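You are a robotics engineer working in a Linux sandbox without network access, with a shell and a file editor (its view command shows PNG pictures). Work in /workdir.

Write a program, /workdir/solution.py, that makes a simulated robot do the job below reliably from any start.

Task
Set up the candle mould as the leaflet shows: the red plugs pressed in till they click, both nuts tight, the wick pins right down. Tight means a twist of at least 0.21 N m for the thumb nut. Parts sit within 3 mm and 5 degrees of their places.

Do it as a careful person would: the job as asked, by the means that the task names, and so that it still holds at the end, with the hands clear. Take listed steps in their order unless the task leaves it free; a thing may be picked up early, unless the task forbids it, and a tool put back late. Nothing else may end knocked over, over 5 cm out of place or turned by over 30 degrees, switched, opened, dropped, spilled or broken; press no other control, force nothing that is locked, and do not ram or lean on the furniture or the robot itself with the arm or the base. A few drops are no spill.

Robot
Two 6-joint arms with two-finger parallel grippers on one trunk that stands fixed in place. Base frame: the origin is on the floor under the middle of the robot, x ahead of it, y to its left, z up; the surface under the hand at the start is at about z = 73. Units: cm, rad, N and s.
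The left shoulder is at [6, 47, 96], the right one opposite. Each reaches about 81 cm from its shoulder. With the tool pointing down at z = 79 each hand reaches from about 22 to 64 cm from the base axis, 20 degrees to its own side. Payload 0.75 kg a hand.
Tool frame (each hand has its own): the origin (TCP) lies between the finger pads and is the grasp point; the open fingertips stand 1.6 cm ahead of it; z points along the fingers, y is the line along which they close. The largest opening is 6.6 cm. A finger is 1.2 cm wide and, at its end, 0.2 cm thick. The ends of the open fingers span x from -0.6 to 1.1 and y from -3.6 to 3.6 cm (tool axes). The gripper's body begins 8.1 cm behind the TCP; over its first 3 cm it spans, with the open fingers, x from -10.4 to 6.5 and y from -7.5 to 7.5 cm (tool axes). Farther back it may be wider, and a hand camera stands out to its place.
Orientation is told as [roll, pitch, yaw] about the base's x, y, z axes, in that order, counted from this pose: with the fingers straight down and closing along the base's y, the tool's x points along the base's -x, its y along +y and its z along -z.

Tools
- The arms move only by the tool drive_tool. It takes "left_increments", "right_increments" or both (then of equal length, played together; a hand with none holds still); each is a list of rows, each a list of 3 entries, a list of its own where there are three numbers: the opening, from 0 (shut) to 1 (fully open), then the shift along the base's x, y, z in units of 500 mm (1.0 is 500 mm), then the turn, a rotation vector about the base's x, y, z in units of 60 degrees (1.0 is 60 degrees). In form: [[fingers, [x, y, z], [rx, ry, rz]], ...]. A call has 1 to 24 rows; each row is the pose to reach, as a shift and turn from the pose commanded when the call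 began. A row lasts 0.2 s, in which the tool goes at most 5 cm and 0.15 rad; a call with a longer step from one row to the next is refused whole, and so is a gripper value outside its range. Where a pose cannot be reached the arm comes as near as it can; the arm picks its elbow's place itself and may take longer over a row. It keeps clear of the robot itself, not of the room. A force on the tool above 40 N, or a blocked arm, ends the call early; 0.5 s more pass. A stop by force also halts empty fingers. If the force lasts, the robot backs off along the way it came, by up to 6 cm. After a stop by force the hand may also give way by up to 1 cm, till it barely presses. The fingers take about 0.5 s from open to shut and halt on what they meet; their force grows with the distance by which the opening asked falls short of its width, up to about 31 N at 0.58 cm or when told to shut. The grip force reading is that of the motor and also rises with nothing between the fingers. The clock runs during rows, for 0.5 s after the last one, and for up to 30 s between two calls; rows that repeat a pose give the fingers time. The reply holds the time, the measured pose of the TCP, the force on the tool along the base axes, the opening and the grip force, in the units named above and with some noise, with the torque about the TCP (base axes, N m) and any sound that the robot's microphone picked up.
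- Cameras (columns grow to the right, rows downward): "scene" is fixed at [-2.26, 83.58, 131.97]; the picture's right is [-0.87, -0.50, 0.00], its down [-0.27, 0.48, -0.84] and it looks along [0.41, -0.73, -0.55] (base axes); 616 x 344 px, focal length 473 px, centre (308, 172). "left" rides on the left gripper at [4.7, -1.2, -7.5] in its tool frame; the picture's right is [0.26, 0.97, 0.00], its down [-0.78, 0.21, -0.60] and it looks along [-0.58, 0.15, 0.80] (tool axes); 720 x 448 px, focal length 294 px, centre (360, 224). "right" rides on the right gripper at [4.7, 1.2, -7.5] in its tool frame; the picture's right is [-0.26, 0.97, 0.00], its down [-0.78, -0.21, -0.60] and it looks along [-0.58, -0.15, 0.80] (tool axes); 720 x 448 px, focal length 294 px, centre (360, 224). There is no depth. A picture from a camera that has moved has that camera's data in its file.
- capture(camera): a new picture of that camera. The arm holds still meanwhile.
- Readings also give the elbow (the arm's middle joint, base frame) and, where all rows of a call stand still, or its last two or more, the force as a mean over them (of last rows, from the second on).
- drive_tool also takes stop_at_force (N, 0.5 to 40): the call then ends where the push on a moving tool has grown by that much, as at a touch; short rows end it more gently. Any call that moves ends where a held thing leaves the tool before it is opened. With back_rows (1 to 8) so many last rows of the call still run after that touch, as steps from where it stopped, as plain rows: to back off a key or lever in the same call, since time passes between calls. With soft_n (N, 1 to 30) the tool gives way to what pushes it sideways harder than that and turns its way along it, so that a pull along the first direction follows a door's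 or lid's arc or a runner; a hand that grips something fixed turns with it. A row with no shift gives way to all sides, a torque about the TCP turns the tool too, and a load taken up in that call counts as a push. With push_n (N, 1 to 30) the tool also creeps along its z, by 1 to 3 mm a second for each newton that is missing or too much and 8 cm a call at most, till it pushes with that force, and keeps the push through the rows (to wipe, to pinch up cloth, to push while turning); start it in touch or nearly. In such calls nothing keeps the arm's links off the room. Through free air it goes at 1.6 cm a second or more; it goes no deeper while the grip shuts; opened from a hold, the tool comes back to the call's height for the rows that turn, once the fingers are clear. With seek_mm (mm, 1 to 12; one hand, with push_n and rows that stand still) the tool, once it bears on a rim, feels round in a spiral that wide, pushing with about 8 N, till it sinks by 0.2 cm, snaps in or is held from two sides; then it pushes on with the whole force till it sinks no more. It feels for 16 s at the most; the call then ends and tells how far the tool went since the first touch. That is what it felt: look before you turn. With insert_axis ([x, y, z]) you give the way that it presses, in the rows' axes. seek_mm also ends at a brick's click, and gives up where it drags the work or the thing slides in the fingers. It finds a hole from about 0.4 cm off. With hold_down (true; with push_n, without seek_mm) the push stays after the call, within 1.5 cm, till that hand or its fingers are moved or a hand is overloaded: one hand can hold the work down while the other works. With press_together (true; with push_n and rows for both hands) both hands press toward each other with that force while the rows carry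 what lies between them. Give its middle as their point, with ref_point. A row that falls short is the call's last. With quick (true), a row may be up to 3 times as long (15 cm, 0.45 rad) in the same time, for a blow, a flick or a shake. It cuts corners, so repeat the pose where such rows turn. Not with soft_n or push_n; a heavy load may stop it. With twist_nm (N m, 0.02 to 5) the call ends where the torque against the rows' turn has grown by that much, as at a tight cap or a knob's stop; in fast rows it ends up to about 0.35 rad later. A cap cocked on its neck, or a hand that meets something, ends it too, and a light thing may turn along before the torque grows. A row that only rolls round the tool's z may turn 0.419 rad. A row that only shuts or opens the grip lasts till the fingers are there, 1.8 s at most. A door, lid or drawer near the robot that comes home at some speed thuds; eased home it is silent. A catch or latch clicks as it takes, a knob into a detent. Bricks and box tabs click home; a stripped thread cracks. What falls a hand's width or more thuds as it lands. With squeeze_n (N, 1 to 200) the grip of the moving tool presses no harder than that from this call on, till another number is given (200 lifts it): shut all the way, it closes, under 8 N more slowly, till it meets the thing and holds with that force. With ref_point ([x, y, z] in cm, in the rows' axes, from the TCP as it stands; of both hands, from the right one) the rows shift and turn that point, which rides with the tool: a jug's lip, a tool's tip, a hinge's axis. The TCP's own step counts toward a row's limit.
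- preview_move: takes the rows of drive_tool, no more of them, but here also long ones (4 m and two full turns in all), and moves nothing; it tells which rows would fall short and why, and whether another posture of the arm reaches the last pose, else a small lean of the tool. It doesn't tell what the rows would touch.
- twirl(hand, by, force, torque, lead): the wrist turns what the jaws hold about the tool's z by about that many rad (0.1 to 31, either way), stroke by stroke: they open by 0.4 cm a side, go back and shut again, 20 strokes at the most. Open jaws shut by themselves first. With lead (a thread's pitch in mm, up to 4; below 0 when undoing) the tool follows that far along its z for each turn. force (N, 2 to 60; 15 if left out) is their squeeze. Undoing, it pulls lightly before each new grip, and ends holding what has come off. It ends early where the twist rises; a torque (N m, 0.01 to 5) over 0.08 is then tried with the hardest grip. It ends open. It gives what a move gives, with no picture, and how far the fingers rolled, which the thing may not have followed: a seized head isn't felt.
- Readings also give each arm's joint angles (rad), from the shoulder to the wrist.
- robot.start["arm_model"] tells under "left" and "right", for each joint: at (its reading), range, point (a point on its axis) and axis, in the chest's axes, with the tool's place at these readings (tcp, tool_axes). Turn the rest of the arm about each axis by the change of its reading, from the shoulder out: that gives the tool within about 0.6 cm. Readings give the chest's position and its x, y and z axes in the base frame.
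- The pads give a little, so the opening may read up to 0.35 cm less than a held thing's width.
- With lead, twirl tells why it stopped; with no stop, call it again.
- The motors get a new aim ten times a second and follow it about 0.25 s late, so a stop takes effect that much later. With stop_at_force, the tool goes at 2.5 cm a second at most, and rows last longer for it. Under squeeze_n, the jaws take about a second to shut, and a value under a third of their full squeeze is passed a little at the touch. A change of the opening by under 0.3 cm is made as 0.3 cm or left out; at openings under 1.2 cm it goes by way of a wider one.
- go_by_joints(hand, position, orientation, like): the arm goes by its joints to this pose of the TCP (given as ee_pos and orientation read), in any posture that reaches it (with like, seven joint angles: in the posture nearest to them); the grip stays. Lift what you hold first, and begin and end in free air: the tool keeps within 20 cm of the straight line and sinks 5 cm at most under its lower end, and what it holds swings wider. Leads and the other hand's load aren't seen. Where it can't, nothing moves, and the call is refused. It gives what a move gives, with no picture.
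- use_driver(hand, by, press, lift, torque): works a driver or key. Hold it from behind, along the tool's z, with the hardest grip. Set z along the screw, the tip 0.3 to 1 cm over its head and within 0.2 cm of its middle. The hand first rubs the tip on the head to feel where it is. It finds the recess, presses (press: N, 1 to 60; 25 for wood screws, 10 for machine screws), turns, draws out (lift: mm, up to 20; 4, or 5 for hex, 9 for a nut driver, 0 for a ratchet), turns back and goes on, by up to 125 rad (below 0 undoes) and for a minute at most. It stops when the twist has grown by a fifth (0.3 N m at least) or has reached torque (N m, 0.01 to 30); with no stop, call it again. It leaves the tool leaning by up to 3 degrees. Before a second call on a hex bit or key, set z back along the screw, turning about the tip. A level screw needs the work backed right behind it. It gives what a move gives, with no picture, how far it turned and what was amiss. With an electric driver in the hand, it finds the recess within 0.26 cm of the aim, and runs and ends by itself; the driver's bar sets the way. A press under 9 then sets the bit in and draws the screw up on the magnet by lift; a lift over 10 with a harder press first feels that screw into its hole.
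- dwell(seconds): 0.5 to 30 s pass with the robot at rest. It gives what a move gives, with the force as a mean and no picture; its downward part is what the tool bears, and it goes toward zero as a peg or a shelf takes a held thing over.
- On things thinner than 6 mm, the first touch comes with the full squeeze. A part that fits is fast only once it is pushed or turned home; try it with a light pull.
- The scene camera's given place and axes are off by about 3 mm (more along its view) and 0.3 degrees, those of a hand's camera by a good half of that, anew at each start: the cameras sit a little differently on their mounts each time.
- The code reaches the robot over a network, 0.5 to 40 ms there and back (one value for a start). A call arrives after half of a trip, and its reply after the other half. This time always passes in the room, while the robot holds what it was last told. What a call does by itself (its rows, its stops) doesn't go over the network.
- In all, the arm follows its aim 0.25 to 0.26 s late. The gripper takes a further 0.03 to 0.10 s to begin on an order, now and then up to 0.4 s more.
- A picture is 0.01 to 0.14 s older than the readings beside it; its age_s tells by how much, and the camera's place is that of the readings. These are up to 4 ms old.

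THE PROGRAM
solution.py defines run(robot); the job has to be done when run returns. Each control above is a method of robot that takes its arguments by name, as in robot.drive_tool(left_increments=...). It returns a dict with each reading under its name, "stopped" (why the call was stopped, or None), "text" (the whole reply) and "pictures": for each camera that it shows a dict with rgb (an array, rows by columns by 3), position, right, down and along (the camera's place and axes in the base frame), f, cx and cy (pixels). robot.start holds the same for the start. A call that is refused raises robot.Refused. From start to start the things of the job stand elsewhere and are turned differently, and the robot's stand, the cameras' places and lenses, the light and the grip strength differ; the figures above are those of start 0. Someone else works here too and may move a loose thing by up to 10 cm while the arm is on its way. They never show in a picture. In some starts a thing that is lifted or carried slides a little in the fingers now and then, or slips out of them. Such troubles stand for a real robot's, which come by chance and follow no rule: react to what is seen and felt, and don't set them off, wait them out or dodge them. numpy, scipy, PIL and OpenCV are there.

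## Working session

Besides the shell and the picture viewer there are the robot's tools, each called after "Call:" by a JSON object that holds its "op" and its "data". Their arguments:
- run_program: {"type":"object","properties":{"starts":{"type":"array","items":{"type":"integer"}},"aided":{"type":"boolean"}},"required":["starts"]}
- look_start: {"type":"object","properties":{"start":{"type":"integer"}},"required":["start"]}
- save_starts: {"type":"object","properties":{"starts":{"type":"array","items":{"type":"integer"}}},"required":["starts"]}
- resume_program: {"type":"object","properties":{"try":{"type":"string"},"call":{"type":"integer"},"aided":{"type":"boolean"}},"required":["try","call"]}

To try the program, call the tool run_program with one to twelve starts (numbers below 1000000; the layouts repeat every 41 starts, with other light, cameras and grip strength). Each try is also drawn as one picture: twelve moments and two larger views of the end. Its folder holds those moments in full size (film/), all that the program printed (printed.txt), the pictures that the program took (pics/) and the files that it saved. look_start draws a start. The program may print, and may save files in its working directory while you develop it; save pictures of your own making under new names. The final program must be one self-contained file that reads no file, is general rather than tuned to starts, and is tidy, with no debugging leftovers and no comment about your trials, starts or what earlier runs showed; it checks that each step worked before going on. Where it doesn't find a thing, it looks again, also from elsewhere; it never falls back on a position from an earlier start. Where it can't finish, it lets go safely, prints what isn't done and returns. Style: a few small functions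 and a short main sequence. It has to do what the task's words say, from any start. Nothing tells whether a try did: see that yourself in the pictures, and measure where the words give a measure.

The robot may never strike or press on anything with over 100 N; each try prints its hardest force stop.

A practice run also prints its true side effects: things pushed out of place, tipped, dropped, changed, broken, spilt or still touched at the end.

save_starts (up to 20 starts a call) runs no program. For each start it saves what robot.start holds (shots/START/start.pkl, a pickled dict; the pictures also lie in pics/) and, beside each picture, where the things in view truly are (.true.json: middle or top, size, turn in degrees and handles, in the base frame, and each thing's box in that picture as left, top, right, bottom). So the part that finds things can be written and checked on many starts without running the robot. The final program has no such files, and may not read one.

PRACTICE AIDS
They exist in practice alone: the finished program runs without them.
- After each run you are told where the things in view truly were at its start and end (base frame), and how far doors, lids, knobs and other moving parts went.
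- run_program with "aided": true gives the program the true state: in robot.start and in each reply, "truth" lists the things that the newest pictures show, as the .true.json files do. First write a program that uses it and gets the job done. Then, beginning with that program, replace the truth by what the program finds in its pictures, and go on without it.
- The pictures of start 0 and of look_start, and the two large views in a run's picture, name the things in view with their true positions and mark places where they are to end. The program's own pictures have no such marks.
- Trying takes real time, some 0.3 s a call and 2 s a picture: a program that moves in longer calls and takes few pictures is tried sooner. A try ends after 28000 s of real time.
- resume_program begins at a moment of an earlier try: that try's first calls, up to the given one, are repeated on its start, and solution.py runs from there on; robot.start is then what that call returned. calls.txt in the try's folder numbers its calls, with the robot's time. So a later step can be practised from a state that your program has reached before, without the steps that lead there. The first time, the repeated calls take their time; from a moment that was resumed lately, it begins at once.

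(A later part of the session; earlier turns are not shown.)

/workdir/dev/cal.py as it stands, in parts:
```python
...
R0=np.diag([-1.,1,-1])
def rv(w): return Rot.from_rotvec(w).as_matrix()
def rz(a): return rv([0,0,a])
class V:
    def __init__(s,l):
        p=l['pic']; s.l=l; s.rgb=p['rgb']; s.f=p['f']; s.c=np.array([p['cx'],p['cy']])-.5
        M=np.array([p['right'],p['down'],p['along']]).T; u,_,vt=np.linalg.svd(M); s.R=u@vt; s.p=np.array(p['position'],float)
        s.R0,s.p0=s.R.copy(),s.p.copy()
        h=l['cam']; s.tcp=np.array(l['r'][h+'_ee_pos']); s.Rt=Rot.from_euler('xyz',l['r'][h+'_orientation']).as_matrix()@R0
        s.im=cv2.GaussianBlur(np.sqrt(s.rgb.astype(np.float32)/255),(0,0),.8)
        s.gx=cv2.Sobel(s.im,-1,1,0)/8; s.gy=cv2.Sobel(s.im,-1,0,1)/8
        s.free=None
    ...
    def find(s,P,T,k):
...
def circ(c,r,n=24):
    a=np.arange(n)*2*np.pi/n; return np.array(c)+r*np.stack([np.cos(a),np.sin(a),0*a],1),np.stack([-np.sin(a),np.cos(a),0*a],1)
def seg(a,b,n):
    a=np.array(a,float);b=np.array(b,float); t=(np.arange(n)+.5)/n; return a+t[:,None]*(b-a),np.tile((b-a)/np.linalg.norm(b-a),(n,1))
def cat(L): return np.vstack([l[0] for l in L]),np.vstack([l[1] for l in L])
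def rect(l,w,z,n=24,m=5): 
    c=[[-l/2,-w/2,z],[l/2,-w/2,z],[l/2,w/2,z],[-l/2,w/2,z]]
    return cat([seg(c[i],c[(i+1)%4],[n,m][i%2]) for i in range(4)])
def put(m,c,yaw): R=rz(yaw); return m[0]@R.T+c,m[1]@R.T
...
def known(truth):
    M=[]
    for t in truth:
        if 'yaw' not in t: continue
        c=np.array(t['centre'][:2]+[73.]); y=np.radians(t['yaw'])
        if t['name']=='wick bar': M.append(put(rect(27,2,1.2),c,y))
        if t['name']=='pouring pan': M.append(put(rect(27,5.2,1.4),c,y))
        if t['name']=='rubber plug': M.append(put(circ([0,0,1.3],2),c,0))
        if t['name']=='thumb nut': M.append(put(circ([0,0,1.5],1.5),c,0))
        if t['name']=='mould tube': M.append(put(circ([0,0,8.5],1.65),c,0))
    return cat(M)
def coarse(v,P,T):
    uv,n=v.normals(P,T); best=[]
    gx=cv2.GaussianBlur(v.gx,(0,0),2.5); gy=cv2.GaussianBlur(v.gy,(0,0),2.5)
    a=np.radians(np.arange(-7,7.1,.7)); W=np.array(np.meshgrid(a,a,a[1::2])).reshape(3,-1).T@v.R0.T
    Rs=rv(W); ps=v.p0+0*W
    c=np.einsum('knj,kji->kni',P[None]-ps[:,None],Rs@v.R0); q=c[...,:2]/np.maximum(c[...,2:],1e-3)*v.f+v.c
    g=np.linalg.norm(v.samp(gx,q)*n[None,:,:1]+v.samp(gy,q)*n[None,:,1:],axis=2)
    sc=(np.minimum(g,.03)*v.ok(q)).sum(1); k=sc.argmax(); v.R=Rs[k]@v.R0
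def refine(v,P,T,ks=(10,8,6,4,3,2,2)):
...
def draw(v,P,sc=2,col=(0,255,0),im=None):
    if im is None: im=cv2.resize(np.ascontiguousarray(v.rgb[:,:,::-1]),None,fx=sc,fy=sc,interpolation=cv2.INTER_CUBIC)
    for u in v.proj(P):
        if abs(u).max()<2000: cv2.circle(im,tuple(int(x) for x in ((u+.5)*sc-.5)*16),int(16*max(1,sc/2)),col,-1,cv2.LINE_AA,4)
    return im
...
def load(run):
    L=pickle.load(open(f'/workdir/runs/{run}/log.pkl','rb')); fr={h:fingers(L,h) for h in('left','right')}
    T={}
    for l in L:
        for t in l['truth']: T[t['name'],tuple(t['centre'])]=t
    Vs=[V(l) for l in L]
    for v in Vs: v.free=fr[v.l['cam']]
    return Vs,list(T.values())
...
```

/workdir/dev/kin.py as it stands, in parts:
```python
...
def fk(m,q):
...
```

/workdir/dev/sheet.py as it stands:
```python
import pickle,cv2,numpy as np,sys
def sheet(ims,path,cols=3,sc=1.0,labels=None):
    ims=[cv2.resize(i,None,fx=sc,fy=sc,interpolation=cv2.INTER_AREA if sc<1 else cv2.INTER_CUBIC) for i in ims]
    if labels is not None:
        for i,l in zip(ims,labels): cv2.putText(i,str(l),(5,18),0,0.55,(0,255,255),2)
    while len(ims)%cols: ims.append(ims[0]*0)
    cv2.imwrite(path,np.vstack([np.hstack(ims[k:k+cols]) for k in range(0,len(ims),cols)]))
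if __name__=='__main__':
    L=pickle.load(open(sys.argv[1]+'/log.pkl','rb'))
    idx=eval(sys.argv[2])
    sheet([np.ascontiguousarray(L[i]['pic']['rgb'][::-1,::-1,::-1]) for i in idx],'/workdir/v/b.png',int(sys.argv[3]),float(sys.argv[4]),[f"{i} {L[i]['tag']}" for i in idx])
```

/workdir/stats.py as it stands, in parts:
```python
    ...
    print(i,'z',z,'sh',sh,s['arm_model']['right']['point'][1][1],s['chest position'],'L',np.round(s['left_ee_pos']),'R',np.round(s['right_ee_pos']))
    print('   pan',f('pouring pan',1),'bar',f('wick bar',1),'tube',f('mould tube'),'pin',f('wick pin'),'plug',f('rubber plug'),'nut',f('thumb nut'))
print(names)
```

View /workdir/v/b.png

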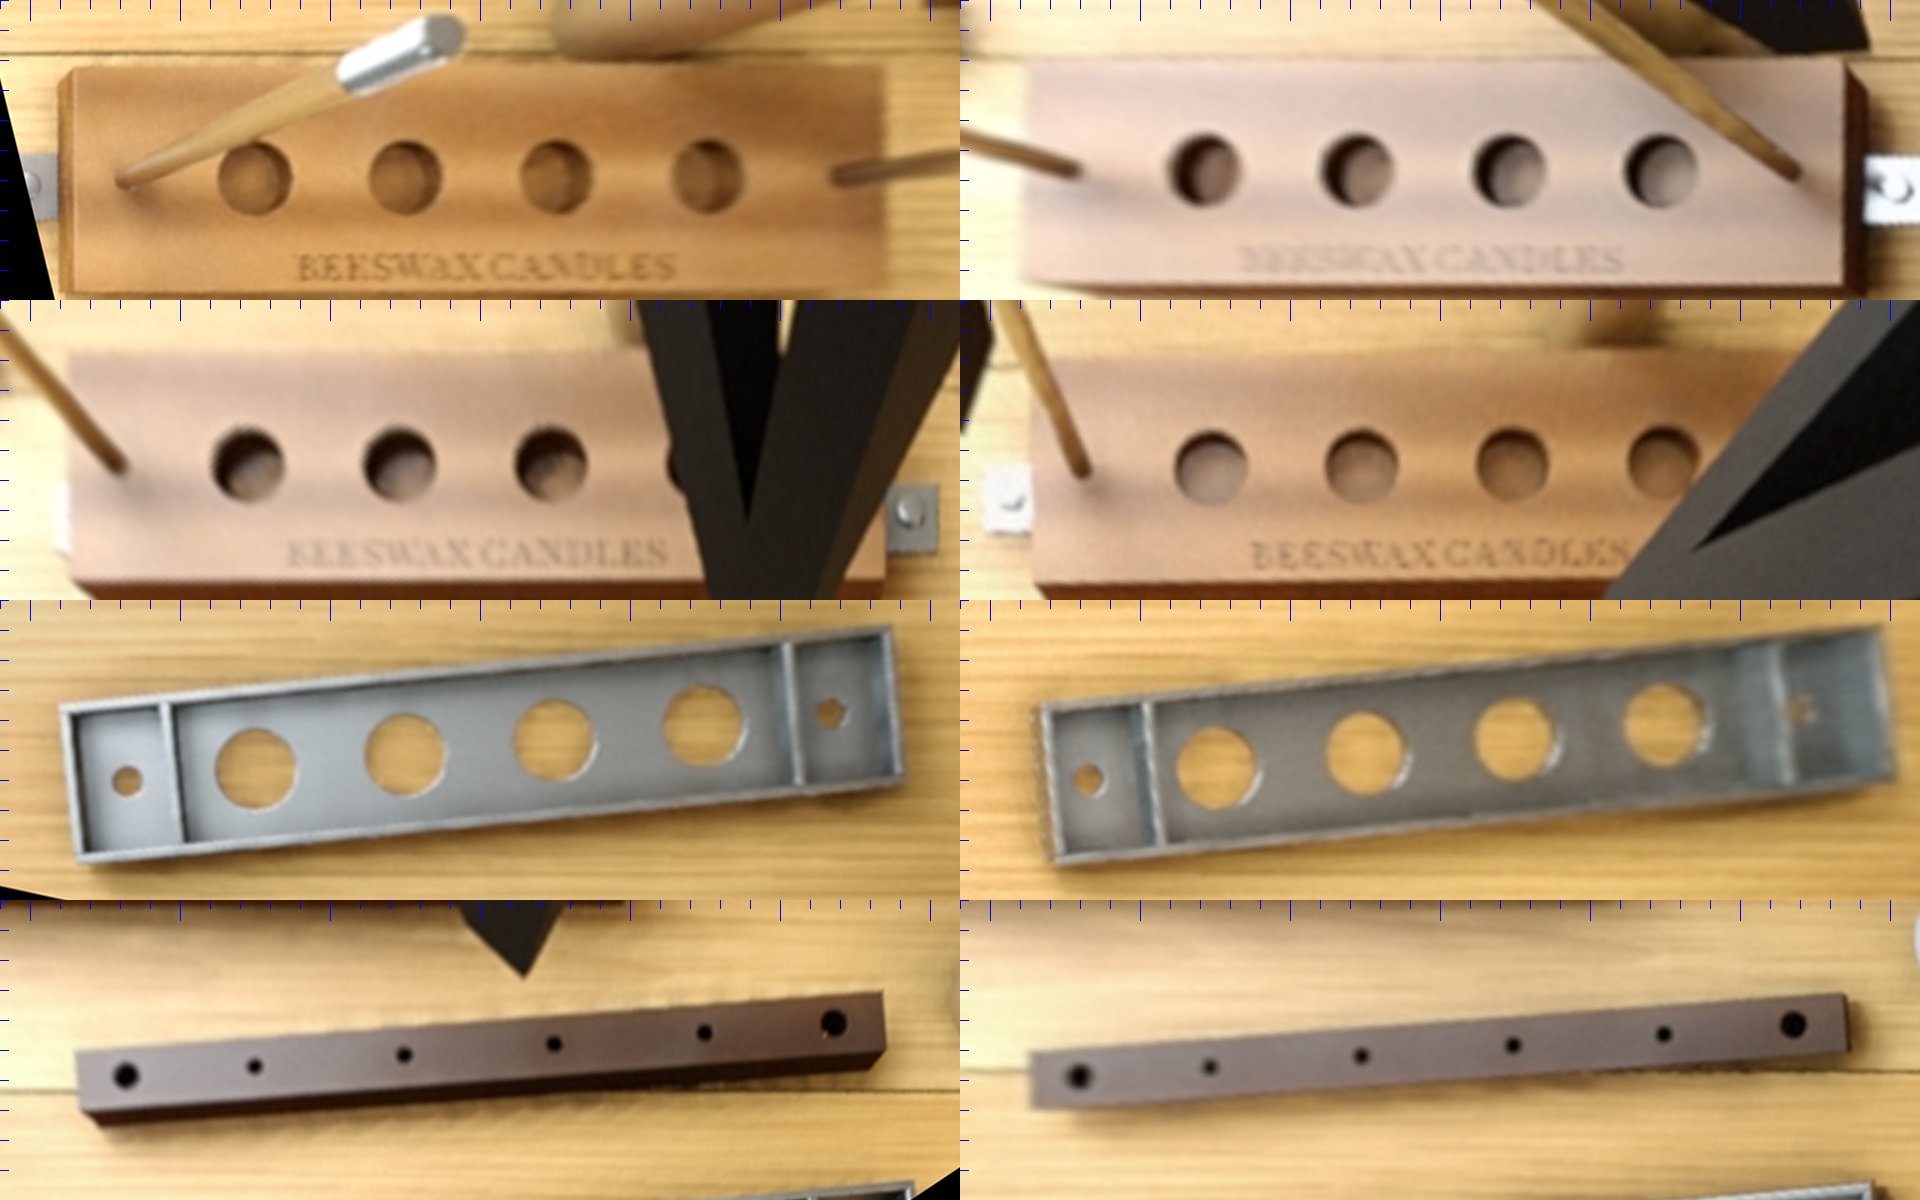

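```bash
cd /workdir/dev; cat > ba.py <<'E'
from cal import *
from sheet import sheet
def sil(eye,c,r,z0,z1,n):
    d=(eye-np.array(c))[:2]; D=np.linalg.norm(d); a=np.arctan2(d[1],d[0]); b=np.arccos(min(r/D,1))
    return cat([seg([c[0]+r*np.cos(a+s*b),c[1]+r*np.sin(a+s*b),z0],[c[0]+r*np.cos(a+s*b),c[1]+r*np.sin(a+s*b),z1],n) for s in(1,-1)])
def arc(eye,c,r,front,n=10,span=1.2):
    d=(eye-np.array(c))[:2]; a=np.arctan2(d[1],d[0])+(0 if front else np.pi)+np.linspace(-span,span,n)
    return np.array(c)+r*np.stack([np.cos(a),np.sin(a),0*a],1),np.stack([-np.sin(a),np.cos(a),0*a],1)
def model(g,tr,eye):
    M=[]
    c=np.array([g['bx'],g['by'],73]); Y=np.pi/2+g['byaw']
    M.append(put(cat([rect(g['bL'],g['bW'],g['bH'])]+[circ([k*g['pitch'],0,g['bH']],g['bhr'],16) for k in(-1.5,-.5,.5,1.5)]),c,Y))
    M.append(put(seg([-12,g['bW']/2,0],[12,g['bW']/2,0],10),c,Y))
    for s in(1,-1):
        p=c+rz(Y)@[s*g['post'],0,0]
        M+=[sil(eye,p,g['pr'],76,83,8),sil(eye,p,g['pr2'],73+g['pT']-1.4,73+g['pT']-.4,3),arc(eye,p+[0,0,g['pT']],g['pr2'],False,4,.8),arc(eye,p+[0,0,g['pS']],g['pr2'],True,4,.8)]
    for k,t in enumerate(tr):
        if 'yaw' not in t or t['name'][:4] not in('wick','pour','rubb','thum','moul') or 'leaf' in t['name']: continue
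        c=np.array(t['centre'][:2]+[73.])+[g[f'x{k}'],g[f'y{k}'],0]; y=np.radians(t['yaw'])+g[f'a{k}']/13
        Z=lambda z:c+[0,0,z]
        if t['name']=='wick bar': M.append(put(cat([rect(27,2,1.2)]+[circ([j*g['pitch'],0,1.2],g['wr'],6) for j in(-1.5,-.5,.5,1.5)]+[circ([j*g['wpost'],0,1.2],g['wR'],8) for j in(-1,1)]),c,y))
        if t['name']=='pouring pan': M.append(put(cat([rect(g['nL'],g['nW'],1.4)]+[circ([j*g['pitch'],0,g['nz']],g['nr'],16) for j in(-1.5,-.5,.5,1.5)]+[circ([j*g['npost'],0,g['nz']],g['nR'],8) for j in(-1,1)]),c,y))
        if t['name']=='rubber plug': M+=[arc(eye,Z(g['fz1']),g['fr'],False,10,1.5),arc(eye,Z(g['fz0']),g['fr'],True,10),circ(Z(g['sz']),g['sr'],16),arc(eye,Z(g['fz1']),g['sr0'],True,8),circ(Z(g['hz']),g['hr'],6)]
        if t['name']=='thumb nut': M+=[circ(Z(g['uz']),g['ur'],16),circ(Z(g['uz']),g['uh'],6),arc(eye,Z(0),g['ur'],True,8)]
        if t['name']=='mould tube': M+=[arc(eye,Z(8.5),g['tr'],False),arc(eye,Z(8.5),g['ti'],True),sil(eye,c,g['tr'],74,81,6)]
        if t['name']=='wick pin': M+=[sil(eye,c,g['ir'],73+g['iz0']+.3,73+g['iz1']-.5,3),arc(eye,Z(g['iz0']),g['ir'],True,4,.8),arc(eye,Z(g['iz1']),.45,False,4,.8),sil(eye,c,g['irod'],79,83,4)]
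    c=np.array([g['bx']+g['kx'],g['by']+g['ky'],73]); M.append(put(rect(g['kL'],g['kW'],g['kH'],10,3),c,np.pi/2))
    return cat(M)
def pr(v,P,g,x):
    c=(P-v.p-x[3:])@(rv(x[:3])@v.R); u=c[:,:2]/np.maximum(c[:,2:],1e-3); h=v.l['cam'][0]
    r2=np.minimum((u**2).sum(1,keepdims=True),3)
    return u*(1+g['k'+h]*r2/100)*(v.f+g['f'+h])+v.c+[g['cx'+h],g['cy'+h]]
run=sys.argv[1]
Vs,tr=load(run)
pins=[t['centre'] for t in tr if t['name']=='wick pin']
g=dict(bx=pins[0][0]-8.1,by=max(p[1] for p in pins)+19.5,byaw=0,bL=27,bW=7.5,bH=2,pitch=5,bhr=1.25,post=11.8,pr=.4,pr2=.4,pT=14.4,pS=12.8,wr=.27,wR=.47,wpost=11.8,nL=27.6,nW=5.2,nz=.2,nr=1.38,nR=.52,npost=11.8,
 fz1=1.5,fz0=1.2,fr=2,sz=2.4,sr=1.3,sr0=1.4,hz=1.6,hr=.25,uz=1.5,ur=1.5,uh=.35,tr=1.75,ti=1.55,ir=.7,iz0=11.3,iz1=13.5,irod=.2,kx=8.1,ky=-24.6,kL=13.6,kW=3.4,kH=5,kl=0,kr=0,fl=0,fr_=0,cxl=0,cyl=0,cxr=0,cyr=0)
g['flange']=g.pop('fr'); g['fr']=g.pop('fr_')
import inspect
src=inspect.getsource(model).replace("g['fr']","g['flange']"); exec(src)
try: g.update({k:v for k,v in pickle.load(open('geo.pkl','rb')).items() if k in g and k not in('bx','by') and k[:2] not in ('kl','kr','fl','fr','cx','cy')})
except FileNotFoundError: pass
G=list(g)
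for k in range(len(tr)): g[f'x{k}']=g[f'y{k}']=g[f'a{k}']=0
K=list(g); g0=dict(g)
P,T=model(g,tr,np.array([20,0,100.]))
for v in Vs:
    P,T=model(g,tr,v.p); coarse(v,P,T); P,T=model(g,tr,v.p); refine(v,P,T)
prior=np.array([ (1/.03**2 if k not in G else 1/2**2 if k[:2] in('fl','fr','cx','cy') and k!='flange' else 1/.3**2) for k in K])
for it,k in enumerate((5,4,3,3,2,2,2,2)):
    n=len(K)+6*len(Vs); A=np.zeros((n,n)); b=np.zeros(n); tot=[]
    A[range(len(K)),range(len(K))]+=prior; b[:len(K)]+=prior*np.array([g[q]-g0[q] for q in K])
    for i,v in enumerate(Vs):
        v.proj=lambda P,R=None,p=None,v=v:pr(v,P,g,np.zeros(6))
        P,T=model(g,tr,v.p); q,nn,w=v.find(P,T,k); z=np.zeros(6)
        f=lambda P,g,x:((pr(v,P,g,x)-q)*nn).sum(1)
        r=f(P,g,z); J=[]
        for key in K:
            g2=dict(g); g2[key]+=1e-3; J.append((f(model(g2,tr,v.p)[0],g2,z)-r)/1e-3)
        J+=[(f(P,g,e*1e-4)-r)/1e-4 for e in np.eye(6)]; J=np.nan_to_num(np.array(J).T); ww=w/(1+(r/(.2*k))**2)**2
        J[ww==0]=0; r[ww==0]=0
        ix=list(range(len(K)))+list(range(len(K)+6*i,len(K)+6*i+6))
        A[np.ix_(ix,ix)]+=J.T@(J*ww[:,None]); b[ix]+=J.T@(ww*r); A[ix[-6:],ix[-6:]]+=[10,10,10,1,1,1]
        tot.append(((w*(abs(r)<.7)).sum(),w.sum()))
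    x=-np.linalg.solve(A,b)
    for j,key in enumerate(K): g[key]+=x[j]
    for i,v in enumerate(Vs): d=x[len(K)+6*i:][:6]; v.R=rv(d[:3])@v.R; v.p=v.p+d[3:]
    print(it,np.sum(tot,0))
print({k:round(float(g[k]),2) for k in G})
if len(sys.argv)>2: pickle.dump(g,open('geo.pkl','wb'))
pickle.dump([(v.R,v.p,t) for v,t in zip(Vs,tot)],open(f'/workdir/runs/{run}/poses2.pkl','wb'))
sheet([draw(Vs[i],model(g,tr,Vs[i].p)[0],1)[::-1,::-1] for i in (4,12,27,33)],'/workdir/v/b.png',2,1.3)
E
time python3 ba.py 007_start21 save
```

```text
0 [ 7910.337 14435.471]
1 [ 9759.747 14349.063]
2 [10634.258 14114.471]
3 [10893.221 14136.911]
4 [11108.28  13498.577]
5 [11170.026 13517.681]
6 [11241.801 13519.4  ]
7 [11315.749 13521.406]
{'bx': 45.19, 'by': 0.01, 'byaw': 0.0, 'bL': 27.01, 'bW': 7.49, 'bH': 1.92, 'pitch': 5.0, 'bhr': 1.22, 'post': 11.8, 'pr': 0.37, 'pr2': 0.39, 'pT': 14.42, 'pS': 12.65, 'wr': 0.21, 'wR': 0.38, 'wpost': 11.8, 'nL': 27.51, 'nW': 5.23, 'nz': 0.33, 'nr': 1.33, 'nR': 0.47, 'npost': 11.8, 'fz1': 1.48, 'fz0': 0.83, 'sz': 2.3, 'sr': 1.27, 'sr0': 1.42, 'hz': 1.69, 'hr': 0.25, 'uz': 1.43, 'ur': 1.49, 'uh': 0.32, 'tr': 1.73, 'ti': 1.49, 'ir': 0.66, 'iz0': 11.62, 'iz1': 13.45, 'irod': 0.2, 'kx': 8.06, 'ky': -24.56, 'kL': 13.81, 'kW': 3.43, 'kH': 5.39, 'kl': 0.0, 'kr': 0.08, 'fl': -0.66, 'cxl': 0.41, 'cyl': -0.45, 'cxr': 0.56, 'cyr': -0.18, 'flange': 1.97, 'fr': -0.61}
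real	3m14.615s
user	3m7.412s
sys	0m10.003s
```

View /workdir/v/b.png

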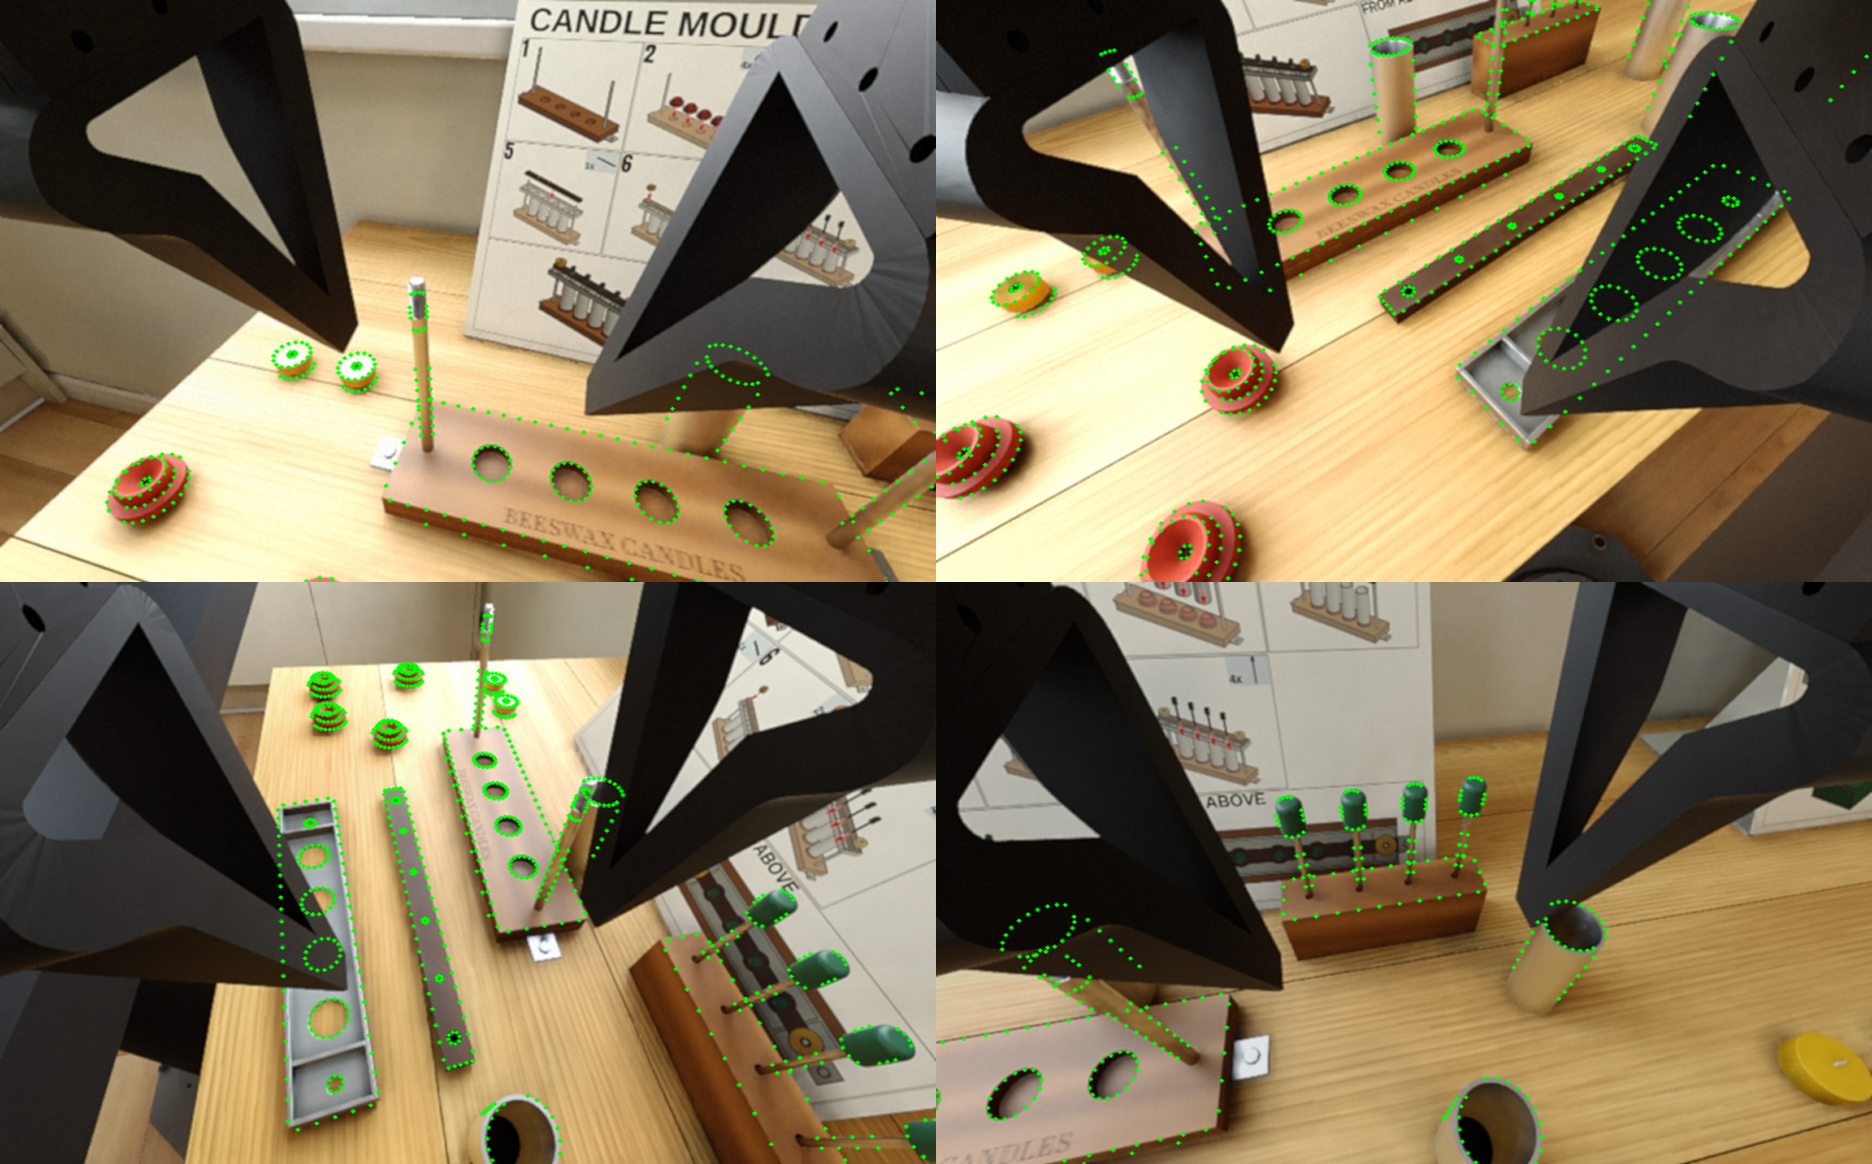

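```bash
cd /workdir/dev; sed -i 's/np.sqrt(s.rgb.astype(np.float32)\/255)/(s.rgb.astype(np.float32)\/255)/' cal.py
python3 - <<'E'
import pickle
g=pickle.load(open('geo.pkl','rb')); g.update(pT=15.1,pS=13.3,fz0=1.1,sz=2.4); pickle.dump(g,open('geo.pkl','wb'))
E
export OMP_NUM_THREADS=1 OPENBLAS_NUM_THREADS=1
(python3 ba.py 007_start21 | tail -1; python3 ba.py 007_start8 | tail -1) > o1.txt &
(python3 ba.py 007_start23 | tail -1; python3 ba.py 007_start28 | tail -1) > o2.txt ; wait; cat o1.txt o2.txt
```

```text
{'bx': 45.2, 'by': 0.02, 'byaw': 0.0, 'bL': 26.99, 'bW': 7.48, 'bH': 1.94, 'pitch': 5.0, 'bhr': 1.23, 'post': 11.8, 'pr': 0.38, 'pr2': 0.39, 'pT': 15.13, 'pS': 13.33, 'wr': 0.24, 'wR': 0.41, 'wpost': 11.8, 'nL': 27.04, 'nW': 5.22, 'nz': 0.32, 'nr': 1.33, 'nR': 0.48, 'npost': 11.79, 'fz1': 1.45, 'fz0': 0.81, 'sz': 2.32, 'sr': 1.27, 'sr0': 1.44, 'hz': 1.68, 'hr': 0.26, 'uz': 1.46, 'ur': 1.48, 'uh': 0.34, 'tr': 1.72, 'ti': 1.49, 'ir': 0.65, 'iz0': 11.65, 'iz1': 13.48, 'irod': 0.21, 'kx': 8.01, 'ky': -24.53, 'kL': 13.81, 'kW': 3.42, 'kH': 5.48, 'kl': 0.0, 'kr': 0.07, 'fl': -0.34, 'cxl': 0.32, 'cyl': -0.18, 'cxr': 0.46, 'cyr': -0.33, 'flange': 1.98, 'fr': -0.37}
{'bx': 45.17, 'by': 0.01, 'byaw': 0.0, 'bL': 26.98, 'bW': 7.48, 'bH': 1.94, 'pitch': 5.0, 'bhr': 1.23, 'post': 11.8, 'pr': 0.38, 'pr2': 0.4, 'pT': 15.18, 'pS': 13.33, 'wr': 0.24, 'wR': 0.42, 'wpost': 11.8, 'nL': 27.03, 'nW': 5.21, 'nz': 0.32, 'nr': 1.33, 'nR': 0.49, 'npost': 11.8, 'fz1': 1.4, 'fz0': 0.76, 'sz': 2.26, 'sr': 1.28, 'sr0': 1.44, 'hz': 1.61, 'hr': 0.26, 'uz': 1.43, 'ur': 1.48, 'uh': 0.33, 'tr': 1.74, 'ti': 1.52, 'ir': 0.66, 'iz0': 11.62, 'iz1': 13.45, 'irod': 0.21, 'kx': 7.94, 'ky': -24.5, 'kL': 13.85, 'kW': 3.33, 'kH': 5.48, 'kl': 0.04, 'kr': 0.05, 'fl': -0.13, 'cxl': 0.09, 'cyl': -0.27, 'cxr': 0.24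, 'cyr': -0.55, 'flange': 1.98, 'fr': -0.01}
{'bx': 45.19, 'by': 0.02, 'byaw': -0.0, 'bL': 26.98, 'bW': 7.47, 'bH': 1.98, 'pitch': 5.0, 'bhr': 1.25, 'post': 11.8, 'pr': 0.39, 'pr2': 0.4, 'pT': 15.19, 'pS': 13.39, 'wr': 0.26, 'wR': 0.45, 'wpost': 11.8, 'nL': 27.4, 'nW': 5.19, 'nz': 0.33, 'nr': 1.35, 'nR': 0.5, 'npost': 11.79, 'fz1': 1.43, 'fz0': 0.82, 'sz': 2.33, 'sr': 1.27, 'sr0': 1.44, 'hz': 1.66, 'hr': 0.27, 'uz': 1.49, 'ur': 1.47, 'uh': 0.37, 'tr': 1.74, 'ti': 1.53, 'ir': 0.68, 'iz0': 11.65, 'iz1': 13.51, 'irod': 0.2, 'kx': 7.97, 'ky': -24.53, 'kL': 13.88, 'kW': 3.33, 'kH': 5.5, 'kl': 0.03, 'kr': 0.03, 'fl': -0.22, 'cxl': 0.3, 'cyl': 0.02, 'cxr': 0.35, 'cyr': -0.67, 'flange': 1.99, 'fr': -0.7}
{'bx': 50.19, 'by': 0.01, 'byaw': -0.0, 'bL': 26.96, 'bW': 7.46, 'bH': 1.97, 'pitch': 5.0, 'bhr': 1.25, 'post': 11.79, 'pr': 0.39, 'pr2': 0.39, 'pT': 15.17, 'pS': 13.35, 'wr': 0.26, 'wR': 0.45, 'wpost': 11.8, 'nL': 27.02, 'nW': 5.2, 'nz': 0.34, 'nr': 1.35, 'nR': 0.5, 'npost': 11.8, 'fz1': 1.44, 'fz0': 0.84, 'sz': 2.36, 'sr': 1.27, 'sr0': 1.44, 'hz': 1.67, 'hr': 0.27, 'uz': 1.5, 'ur': 1.47, 'uh': 0.38, 'tr': 1.74, 'ti': 1.52, 'ir': 0.68, 'iz0': 11.64, 'iz1': 13.51, 'irod': 0.2, 'kx': 7.97, 'ky': -24.55, 'kL': 13.85, 'kW': 3.31, 'kH': 5.46, 'kl': 0.03, 'kr': 0.06, 'fl': 0.0, 'cxl': 0.11, 'cyl': -0.03, 'cxr': 0.53, 'cyr': 0.25, 'flange': 1.99, 'fr': 0.27}
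```

```bash
cd /workdir/dev; cat > kerr.py <<'E'
from cal import *
from kin import fk
import json
def data(run):
    Vs,tr=load(run); ps=pickle.load(open(f'/workdir/runs/{run}/poses2.pkl','rb'))
    s=pickle.load(open(f'/workdir/shots/{run.split("start")[1]}/start.pkl','rb')); out={'left':[],'right':[]}
    for v,(R,p,t) in zip(Vs,ps):
        if t[0]<.75*t[1] or t[0]<130: continue
        h=v.l['cam']; m=s['arm_model'][h]; q=np.array(v.l['r'][h+'_joint angles'])
        tcp,Rt,pts=fk(m,q); J=[]
        for j in (0,1,3,4,5,6):
            q2=q.copy(); q2[j]+=1e-4; t2,R2,_=fk(m,q2); J.append(np.r_[(t2-tcp),Rot.from_matrix(R2@Rt.T).as_rotvec()]/1e-4)
        dR=R@v.R0.T
        out[h].append(dict(q=q,J=np.array(J).T,w=Rot.from_matrix(dR).as_rotvec(),d=p+dR@(v.tcp-v.p0)-v.tcp,Rt=v.Rt,tcp=v.tcp,fk=tcp+[0,0,96]-v.tcp,F=np.array(v.l['r'][h+'_contact_force']),T=np.array(v.l['r'][h+'_ft_torque'])))
    return out
if __name__=='__main__':
    D={r:data(r) for r in ('007_start21','007_start8','007_start23','007_start28')}
    pickle.dump(D,open('kerr.pkl','wb'))
    for r in ('007_start21','007_start23'):
      for h in D[r]:
        print(r,h)
        for e in D[r][h]:
            print(np.round(e['q'][[0,1,3,4,5,6]],1),'w',np.round(np.degrees(e['w']),1),'wt',np.round(np.degrees(e['Rt'].T@e['w']),1),'d',np.round(e['d'],2),'dq',np.round(np.degrees(np.linalg.solve(e['J'],np.r_[e['d'],e['w']])),1))
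E
python3 kerr.py
```

```text
007_start21 left
[0.8 0.2 1.5 0.2 1.6 0.8] w [ 3.9 -1.5 -1.2] wt [-4.1 -1.5  0.2] d [0.81 0.32 0.35] dq [ 0.7  1.8 -3.4 -3.7  3.4  0.8]
[1.  0.4 1.3 0.1 1.5 1. ] w [ 3.5 -2.2 -1. ] wt [-3.6 -2.2  0.3] d [0.73 0.25 0.33] dq [ 0.7  1.6 -3.4 -3.7  3.5  0.7]
[ 1.   0.5  1.1 -0.   1.5  0.7] w [ 3.3 -2.3 -0.3] wt [-3.9 -1.   0.3] d [0.59 0.1  0.43] dq [ 0.8  1.9 -4.1 -3.7  3.8  0.6]
[ 1.   0.4  1.5 -0.1  1.1  0.5] w [ 3.2 -2.  -1.3] wt [-3.5 -0.1  1.9] d [0.48 0.04 0.45] dq [ 0.9  1.1 -2.6 -3.7  3.1  0.5]
[ 1.   0.5  1.4 -0.2  1.1  1.1] w [ 3.2 -2.2 -1.1] wt [-2.8 -2.2  1.8] d [ 0.45 -0.08  0.62] dq [ 1.   1.1 -2.7 -3.6  3.1  0.3]
[ 0.9  0.4  1.5 -0.2  0.8  0.5] w [ 3.  -1.9 -1.4] wt [-2.6 -0.1  2.7] d [ 0.18 -0.11  0.41] dq [ 1.   0.7 -1.9 -3.4  2.7  0.3]
[ 1.   0.4  1.6 -0.2  0.6  0.3] w [ 2.7 -1.9 -1.6] wt [-1.8  0.6  3.2] d [-0.07 -0.14  0.06] dq [ 0.9  0.5 -1.2 -3.6  1.9  0.5]
[ 0.8  0.3  1.7  0.4  0.6 -0.7] w [ 2.9 -0.9 -2.6] wt [-0.   2.4  3.1] d [-0.35 -0.09 -0.26] dq [ 0.8  0.6 -1.4 -4.   2.2  1.1]
[ 0.6  0.4  1.5  0.3  1.1 -1.1] w [ 3.6 -0.7 -1.8] wt [-0.1  3.6  2. ] d [ 0.04  0.19 -0.05] dq [ 1.   0.9 -2.1 -4.   2.5  1.2]
[ 0.7  0.2  1.8  0.   1.2 -0.9] w [ 3.7 -1.  -1.7] wt [-1.   3.7  1.6] d [0.53 0.27 0.48] dq [ 1.   1.1 -2.4 -3.7  3.   0.6]
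[ 0.9  0.1  1.9 -0.   1.2 -0.6] w [ 3.2 -1.9 -1.7] wt [-1.9  3.2  1.7] d [0.67 0.25 0.49] dq [ 0.8  0.9 -2.2 -3.7  2.7  0.5]
[ 1.1  0.3  1.6 -0.   1.2 -0.5] w [ 2.9 -2.4 -1.5] wt [-2.4  2.9  1.5] d [0.63 0.18 0.46] dq [ 0.7  0.8 -2.2 -3.7  2.8  0.5]
[ 1.1  0.4  1.7 -0.   1.1  0.3] w [ 2.8 -2.2 -2.1] wt [-3.6  0.4  2.1] d [0.56 0.11 0.49] dq [ 0.8  0.7 -2.2 -3.8  3.   0.5]
[ 1.   0.2  2.  -0.   0.9  1. ] w [ 3.1 -1.5 -2.5] wt [-3.1 -1.5  2.5] d [0.6  0.12 0.48] dq [ 0.8  0.7 -2.2 -3.8  3.2  0.6]
[0.7 0.2 2.  0.  1.  0.7] w [ 3.6 -0.8 -2.3] wt [-3.6 -0.8  2.3] d [0.49 0.15 0.49] dq [ 1.1  0.9 -2.4 -3.9  3.2  0.9]
[0.6 0.3 1.6 0.  1.2 0.6] w [ 4.  -0.6 -1.6] wt [-4.  -0.5  1.6] d [0.44 0.15 0.46] dq [ 1.2  1.2 -2.8 -3.9  3.2  1. ]
[ 0.6 -0.1  1.8  0.   1.4  0.6] w [ 4.1 -0.9 -0.8] wt [-4.1 -0.8  0.8] d [0.69 0.27 0.56] dq [ 1.3  1.7 -2.9 -3.9  3.   1. ]
007_start21 right
[0.9 0.2 1.5 0.2 1.6 0.8] w [-0.6 -3.7  2.4] wt [ 1.1 -3.7 -2.1] d [ 0.18  0.31 -0.25] dq [ 1.8 -0.3  0.3 -3.2 -1.9 -0.5]
[1.  0.4 1.3 0.1 1.5 1. ] w [ 0.  -3.8  2.3] wt [ 0.4 -3.8 -2.3] d [ 0.02  0.54 -0.11] dq [ 1.8 -0.3  0.3 -3.2 -2.  -0.4]
[1.  0.5 1.1 0.  1.5 0.7] w [-0.1 -3.8  2.1] wt [ 1.4 -3.6 -2.1] d [-0.09  0.66  0.16] dq [ 1.8 -0.4  0.3 -3.3 -1.8 -0.2]
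[ 1.   0.4  1.5 -0.1  1.1  0.5] w [-0.3 -3.7  3.3] wt [ 1.5 -3.  -3.7] d [-0.16  0.79  0.34] dq [ 1.9 -0.3  0.2 -3.4 -1.7 -0.2]
[ 1.   0.5  1.4 -0.2  1.1  1.1] w [-0.5 -3.5  3.6] wt [-0.5 -3.6 -3.6] d [-0.19  0.95  0.43] dq [ 1.9 -0.3  0.4 -3.4 -1.8 -0.3]
[ 0.9  0.4  1.5 -0.2  0.8  0.5] w [-0.6 -3.6  3.7] wt [ 0.6 -2.8 -4.3] d [-0.48  1.03  0.53] dq [ 1.9 -0.4  0.4 -3.6 -1.7 -0.2]
[ 1.   0.4  1.6 -0.2  0.6  0.3] w [-0.6 -3.7  3.7] wt [ 0.3 -2.2 -4.8] d [-0.75  1.09  0.59] dq [ 1.9 -0.4  0.3 -3.6 -1.6 -0.3]
[ 0.8  0.3  1.7  0.4  0.6 -0.7] w [-1.5 -4.1  2.8] wt [ 2.   0.  -4.8] d [-0.63  0.59  0.09] dq [ 2.  -0.6  0.7 -4.  -2.2  0.1]
[ 0.6  0.4  1.5  0.3  1.1 -1.1] w [-1.9 -3.8  2.6] wt [ 2.6  2.  -3.8] d [-0.17  0.24 -0.21] dq [ 1.7 -0.7  1.1 -3.6 -2.3 -0.5]
[ 0.7  0.2  1.8  0.   1.2 -0.9] w [-1.4 -3.6  3.4] wt [ 3.6  1.4 -3.4] d [0.08 0.27 0.08] dq [ 2.  -0.8  0.9 -3.6 -2.  -0.1]
[ 0.9  0.1  1.9  0.   1.2 -0.6] w [-0.4 -3.7  3.5] wt [ 3.7  0.4 -3.5] d [0.08 0.45 0.15] dq [ 2.1 -0.6  0.4 -3.4 -1.8 -0.1]
[ 1.1  0.3  1.6 -0.   1.2 -0.5] w [ 0.3 -3.6  3.4] wt [ 3.6 -0.3 -3.4] d [-0.08  0.61  0.18] dq [ 1.8 -0.4  0.3 -3.2 -1.8 -0.4]
[ 1.1  0.4  1.6 -0.   1.2  0.3] w [ 0.5 -3.4  3.6] wt [ 2.1 -2.8 -3.6] d [-0.17  0.73  0.19] dq [ 1.9 -0.3  0.1 -3.2 -1.7 -0.4]
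[ 1.   0.1  2.  -0.   1.   1. ] w [ 0.  -3.5  4. ] wt [-0.  -3.5 -4. ] d [0.   0.67 0.09] dq [ 2.2 -0.3  0.2 -3.3 -1.9 -0.1]
[0.7 0.1 1.9 0.  1.1 0.7] w [-1.3 -3.3  3.9] wt [ 1.3 -3.3 -3.9] d [0.12 0.48 0.04] dq [ 2.2 -0.4  0.5 -3.5 -1.8 -0. ]
[0.6 0.3 1.6 0.  1.2 0.6] w [-2.  -3.1  3.4] wt [ 2.  -3.1 -3.3] d [0.14 0.41 0.04] dq [ 2.  -0.4  0.5 -3.6 -1.6 -0.1]
[ 0.6 -0.1  1.8  0.   1.4  0.6] w [-1.7 -3.6  2.6] wt [ 1.7 -3.6 -2.6] d [0.3  0.16 0.03] dq [ 2.1 -0.6  0.6 -3.5 -1.9 -0. ]
007_start23 left
[0.8 0.2 1.5 0.2 1.6 0.8] w [ 2.6 -3.   3.3] wt [-1.7 -3.  -3.9] d [ 0.34 -0.25 -0.17] dq [ 1.5  0.3 -0.6 -3.1 -0.7  5.4]
[1.  0.4 1.3 0.1 1.5 1. ] w [ 1.7 -3.1  3.5] wt [-1.1 -3.1 -3.8] d [ 0.26 -0.4  -0.07] dq [ 1.3  0.4 -0.9 -3.  -0.6  5.2]
[1.  0.5 1.1 0.  1.5 0.7] w [ 0.7 -3.2  3.7] wt [-1.8 -2.8 -3.7] d [ 0.18 -0.51  0.09] dq [ 1.4  0.4 -0.8 -3.1 -0.6  5.2]
[ 1.   0.4  1.5 -0.1  1.1  0.5] w [ 0.  -2.5  2.7] wt [-1.8 -2.2 -2.4] d [ 0.13 -0.6   0.24] dq [ 1.4  0.2 -0.6 -3.1 -0.6  5.2]
[ 1.   0.5  1.4 -0.2  1.1  1.1] w [-0.4 -2.9  2.6] wt [-0.3 -2.9 -2.6] d [ 0.14 -0.7   0.35] dq [ 1.4  0.3 -0.6 -3.1 -0.5  5.2]
[ 0.9  0.4  1.5 -0.2  0.8  0.5] w [-0.9 -1.8  2.1] wt [-1.  -2.  -1.8] d [-0.09 -0.85  0.4 ] dq [ 1.4  0.3 -0.7 -3.2 -0.5  5.3]
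[ 0.8  0.3  1.7  0.4  0.6 -0.7] w [ 0.4 -0.2  2. ] wt [-1.4  0.3 -1.5] d [-0.43 -0.6  -0.03] dq [ 1.6 -0.  -0.  -3.4 -1.3  5.6]
[ 0.6  0.4  1.5  0.3  1.1 -1.1] w [ 1.8 -1.   2.9] wt [-1.9  1.9 -2.4] d [-0.12 -0.38 -0.18] dq [ 1.6 -0.1  0.1 -3.2 -1.3  5.5]
[ 0.7  0.2  1.8  0.   1.2 -0.9] w [ 1.5 -2.6  2.7] wt [-2.7  1.5 -2.7] d [ 0.22 -0.35  0.08] dq [ 1.7 -0.  -0.1 -3.1 -0.9  5.5]
[ 0.9  0.1  1.9 -0.   1.2 -0.6] w [ 0.7 -2.9  2.7] wt [-2.9  0.8 -2.7] d [ 0.23 -0.44  0.07] dq [ 1.7  0.1 -0.3 -3.  -1.   5.5]
[ 1.1  0.3  1.6 -0.   1.2 -0.5] w [ 0.2 -3.   2.8] wt [-3.   0.3 -2.8] d [ 0.09 -0.57  0.08] dq [ 1.5  0.2 -0.5 -3.  -0.9  5.4]
[1.1 0.4 1.7 0.  1.  0.3] w [ 0.2 -2.8  2.3] wt [-2.2 -1.8 -2.3] d [ 0.07 -0.62  0.09] dq [ 1.5  0.3 -0.6 -3.  -0.7  5.3]
[ 1.   0.2  2.  -0.   0.9  1. ] w [ 0.6 -2.6  2. ] wt [-0.5 -2.6 -2. ] d [ 0.22 -0.51  0.08] dq [ 1.6  0.2 -0.5 -3.1 -0.7  5.4]
[0.7 0.2 2.  0.  1.  0.7] w [ 1.4 -2.3  2.1] wt [-1.4 -2.3 -2.1] d [ 0.29 -0.34  0.12] dq [ 1.5  0.1 -0.4 -3.1 -0.6  5.4]
[0.6 0.3 1.6 0.  1.2 0.6] w [ 2.  -2.4  2.7] wt [-2.  -2.5 -2.7] d [ 0.31 -0.27  0.08] dq [ 1.5  0.  -0.2 -3.2 -0.8  5.3]
[ 0.6  0.3  1.6 -0.   1.3  1.3] w [ 1.9 -2.4  2.9] wt [ 0.  -3.1 -2.9] d [ 0.32 -0.13  0.08] dq [ 1.3 -0.  -0.1 -3.1 -0.8  5.1]
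[ 0.6 -0.1  1.8  0.   1.4  0.6] w [ 2.  -2.6  3.4] wt [-2.  -2.6 -3.4] d [ 0.47 -0.11  0.13] dq [ 1.6  0.2 -0.4 -3.2 -0.7  5.5]
007_start23 right
[0.9 0.2 1.5 0.2 1.6 0.8] w [-0.9 -0.1  2.2] wt [ 1.4 -0.1 -1.9] d [ 0.24 -0.18 -0.1 ] dq [ 0.1  0.7 -0.8 -1.   1.1 -1.8]
[1.  0.4 1.3 0.1 1.5 1. ] w [-1.  -0.3  2.2] wt [ 1.4 -0.3 -2. ] d [ 0.3  -0.22 -0.12] dq [-0.   0.7 -0.9 -1.   1.2 -2. ]
[1.  0.5 1.1 0.  1.5 0.7] w [-1.3 -0.3  2. ] wt [ 1.4  0.1 -2. ] d [ 0.23 -0.18 -0.1 ] dq [ 0.1  0.7 -1.  -1.   1.2 -2. ]
[ 1.   0.4  1.5 -0.1  1.1  0.5] w [-1.6 -0.4  2.2] wt [ 1.2  0.5 -2.5] d [ 0.2  -0.18 -0.08] dq [ 0.1  0.6 -0.8 -0.9  1.2 -2. ]
[ 1.   0.5  1.4 -0.2  1.1  1.1] w [-1.8 -0.3  2.1] wt [ 1.2 -0.3 -2.5] d [ 0.27 -0.2  -0.03] dq [-0.   0.6 -0.8 -0.9  1.1 -2.2]
[ 0.9  0.4  1.5 -0.2  0.8  0.5] w [-2.  -0.5  2. ] wt [ 0.9  0.6 -2.7] d [ 0.17 -0.14 -0.07] dq [ 0.   0.5 -0.8 -0.6  1.3 -2.3]
[ 1.   0.4  1.6 -0.2  0.6  0.3] w [-2.1 -1.1  1.9] wt [ 0.7  0.7 -2.8] d [-0.   -0.14 -0.16] dq [ 0.2  0.2 -0.3 -1.1  1.  -1.8]
[ 0.8  0.3  1.7  0.4  0.6 -0.7] w [-1.4 -1.   2.3] wt [-0.1  1.  -2.7] d [-0.17 -0.11 -0.26] dq [ 0.2  0.2 -0.1 -1.2  0.7 -1.6]
[ 0.6  0.4  1.5  0.3  1.1 -1.1] w [-1.2 -0.3  2.4] wt [-0.5  1.2 -2.3] d [-0.12 -0.2  -0.14] dq [ 0.2  0.3 -0.5 -1.   1.1 -1.6]
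[ 0.7  0.2  1.8 -0.   1.2 -0.9] w [-1.3  0.1  2.4] wt [-0.1  1.3 -2.4] d [ 0.03 -0.3  -0.03] dq [ 0.1  0.3 -0.4 -1.   1.  -1.9]
[ 0.9  0.1  1.9 -0.   1.2 -0.6] w [-1.4 -0.2  2.3] wt [ 0.2  1.4 -2.3] d [ 0.05 -0.33 -0.02] dq [ 0.2  0.2 -0.2 -1.1  1.  -1.8]
[ 1.1  0.3  1.6  0.   1.2 -0.5] w [-1.3 -0.4  2.3] wt [ 0.4  1.3 -2.3] d [ 0.12 -0.34 -0.06] dq [ 0.1  0.2 -0.2 -1.   1.  -1.9]
[1.1 0.4 1.6 0.  1.2 0.3] w [-1.3 -0.4  2.4] wt [ 1.2  0.6 -2.4] d [ 0.23 -0.28 -0.06] dq [ 0.   0.4 -0.5 -1.1  1.1 -1.9]
[ 1.   0.1  2.  -0.   1.   1. ] w [-1.3 -0.2  2.4] wt [ 1.3 -0.2 -2.5] d [ 0.26 -0.26 -0.05] dq [-0.1  0.5 -0.5 -1.   1.  -2. ]
[0.7 0.1 1.9 0.  1.1 0.7] w [-1.2  0.1  2.5] wt [ 1.3  0.1 -2.5] d [ 0.14 -0.23 -0.05] dq [ 0.1  0.5 -0.6 -1.1  0.9 -1.9]
[0.6 0.3 1.6 0.  1.2 0.6] w [-1.3  0.3  2.3] wt [ 1.3  0.3 -2.3] d [ 0.17 -0.15 -0.04] dq [ 0.2  0.8 -1.1 -1.   1.3 -1.8]
[ 0.6 -0.1  1.8  0.   1.4  0.6] w [-1.2 -0.1  2.2] wt [ 1.2 -0.  -2.2] d [ 0.15 -0.23 -0.17] dq [ 0.1  0.5 -0.2 -1.   0.4 -1.9]
```

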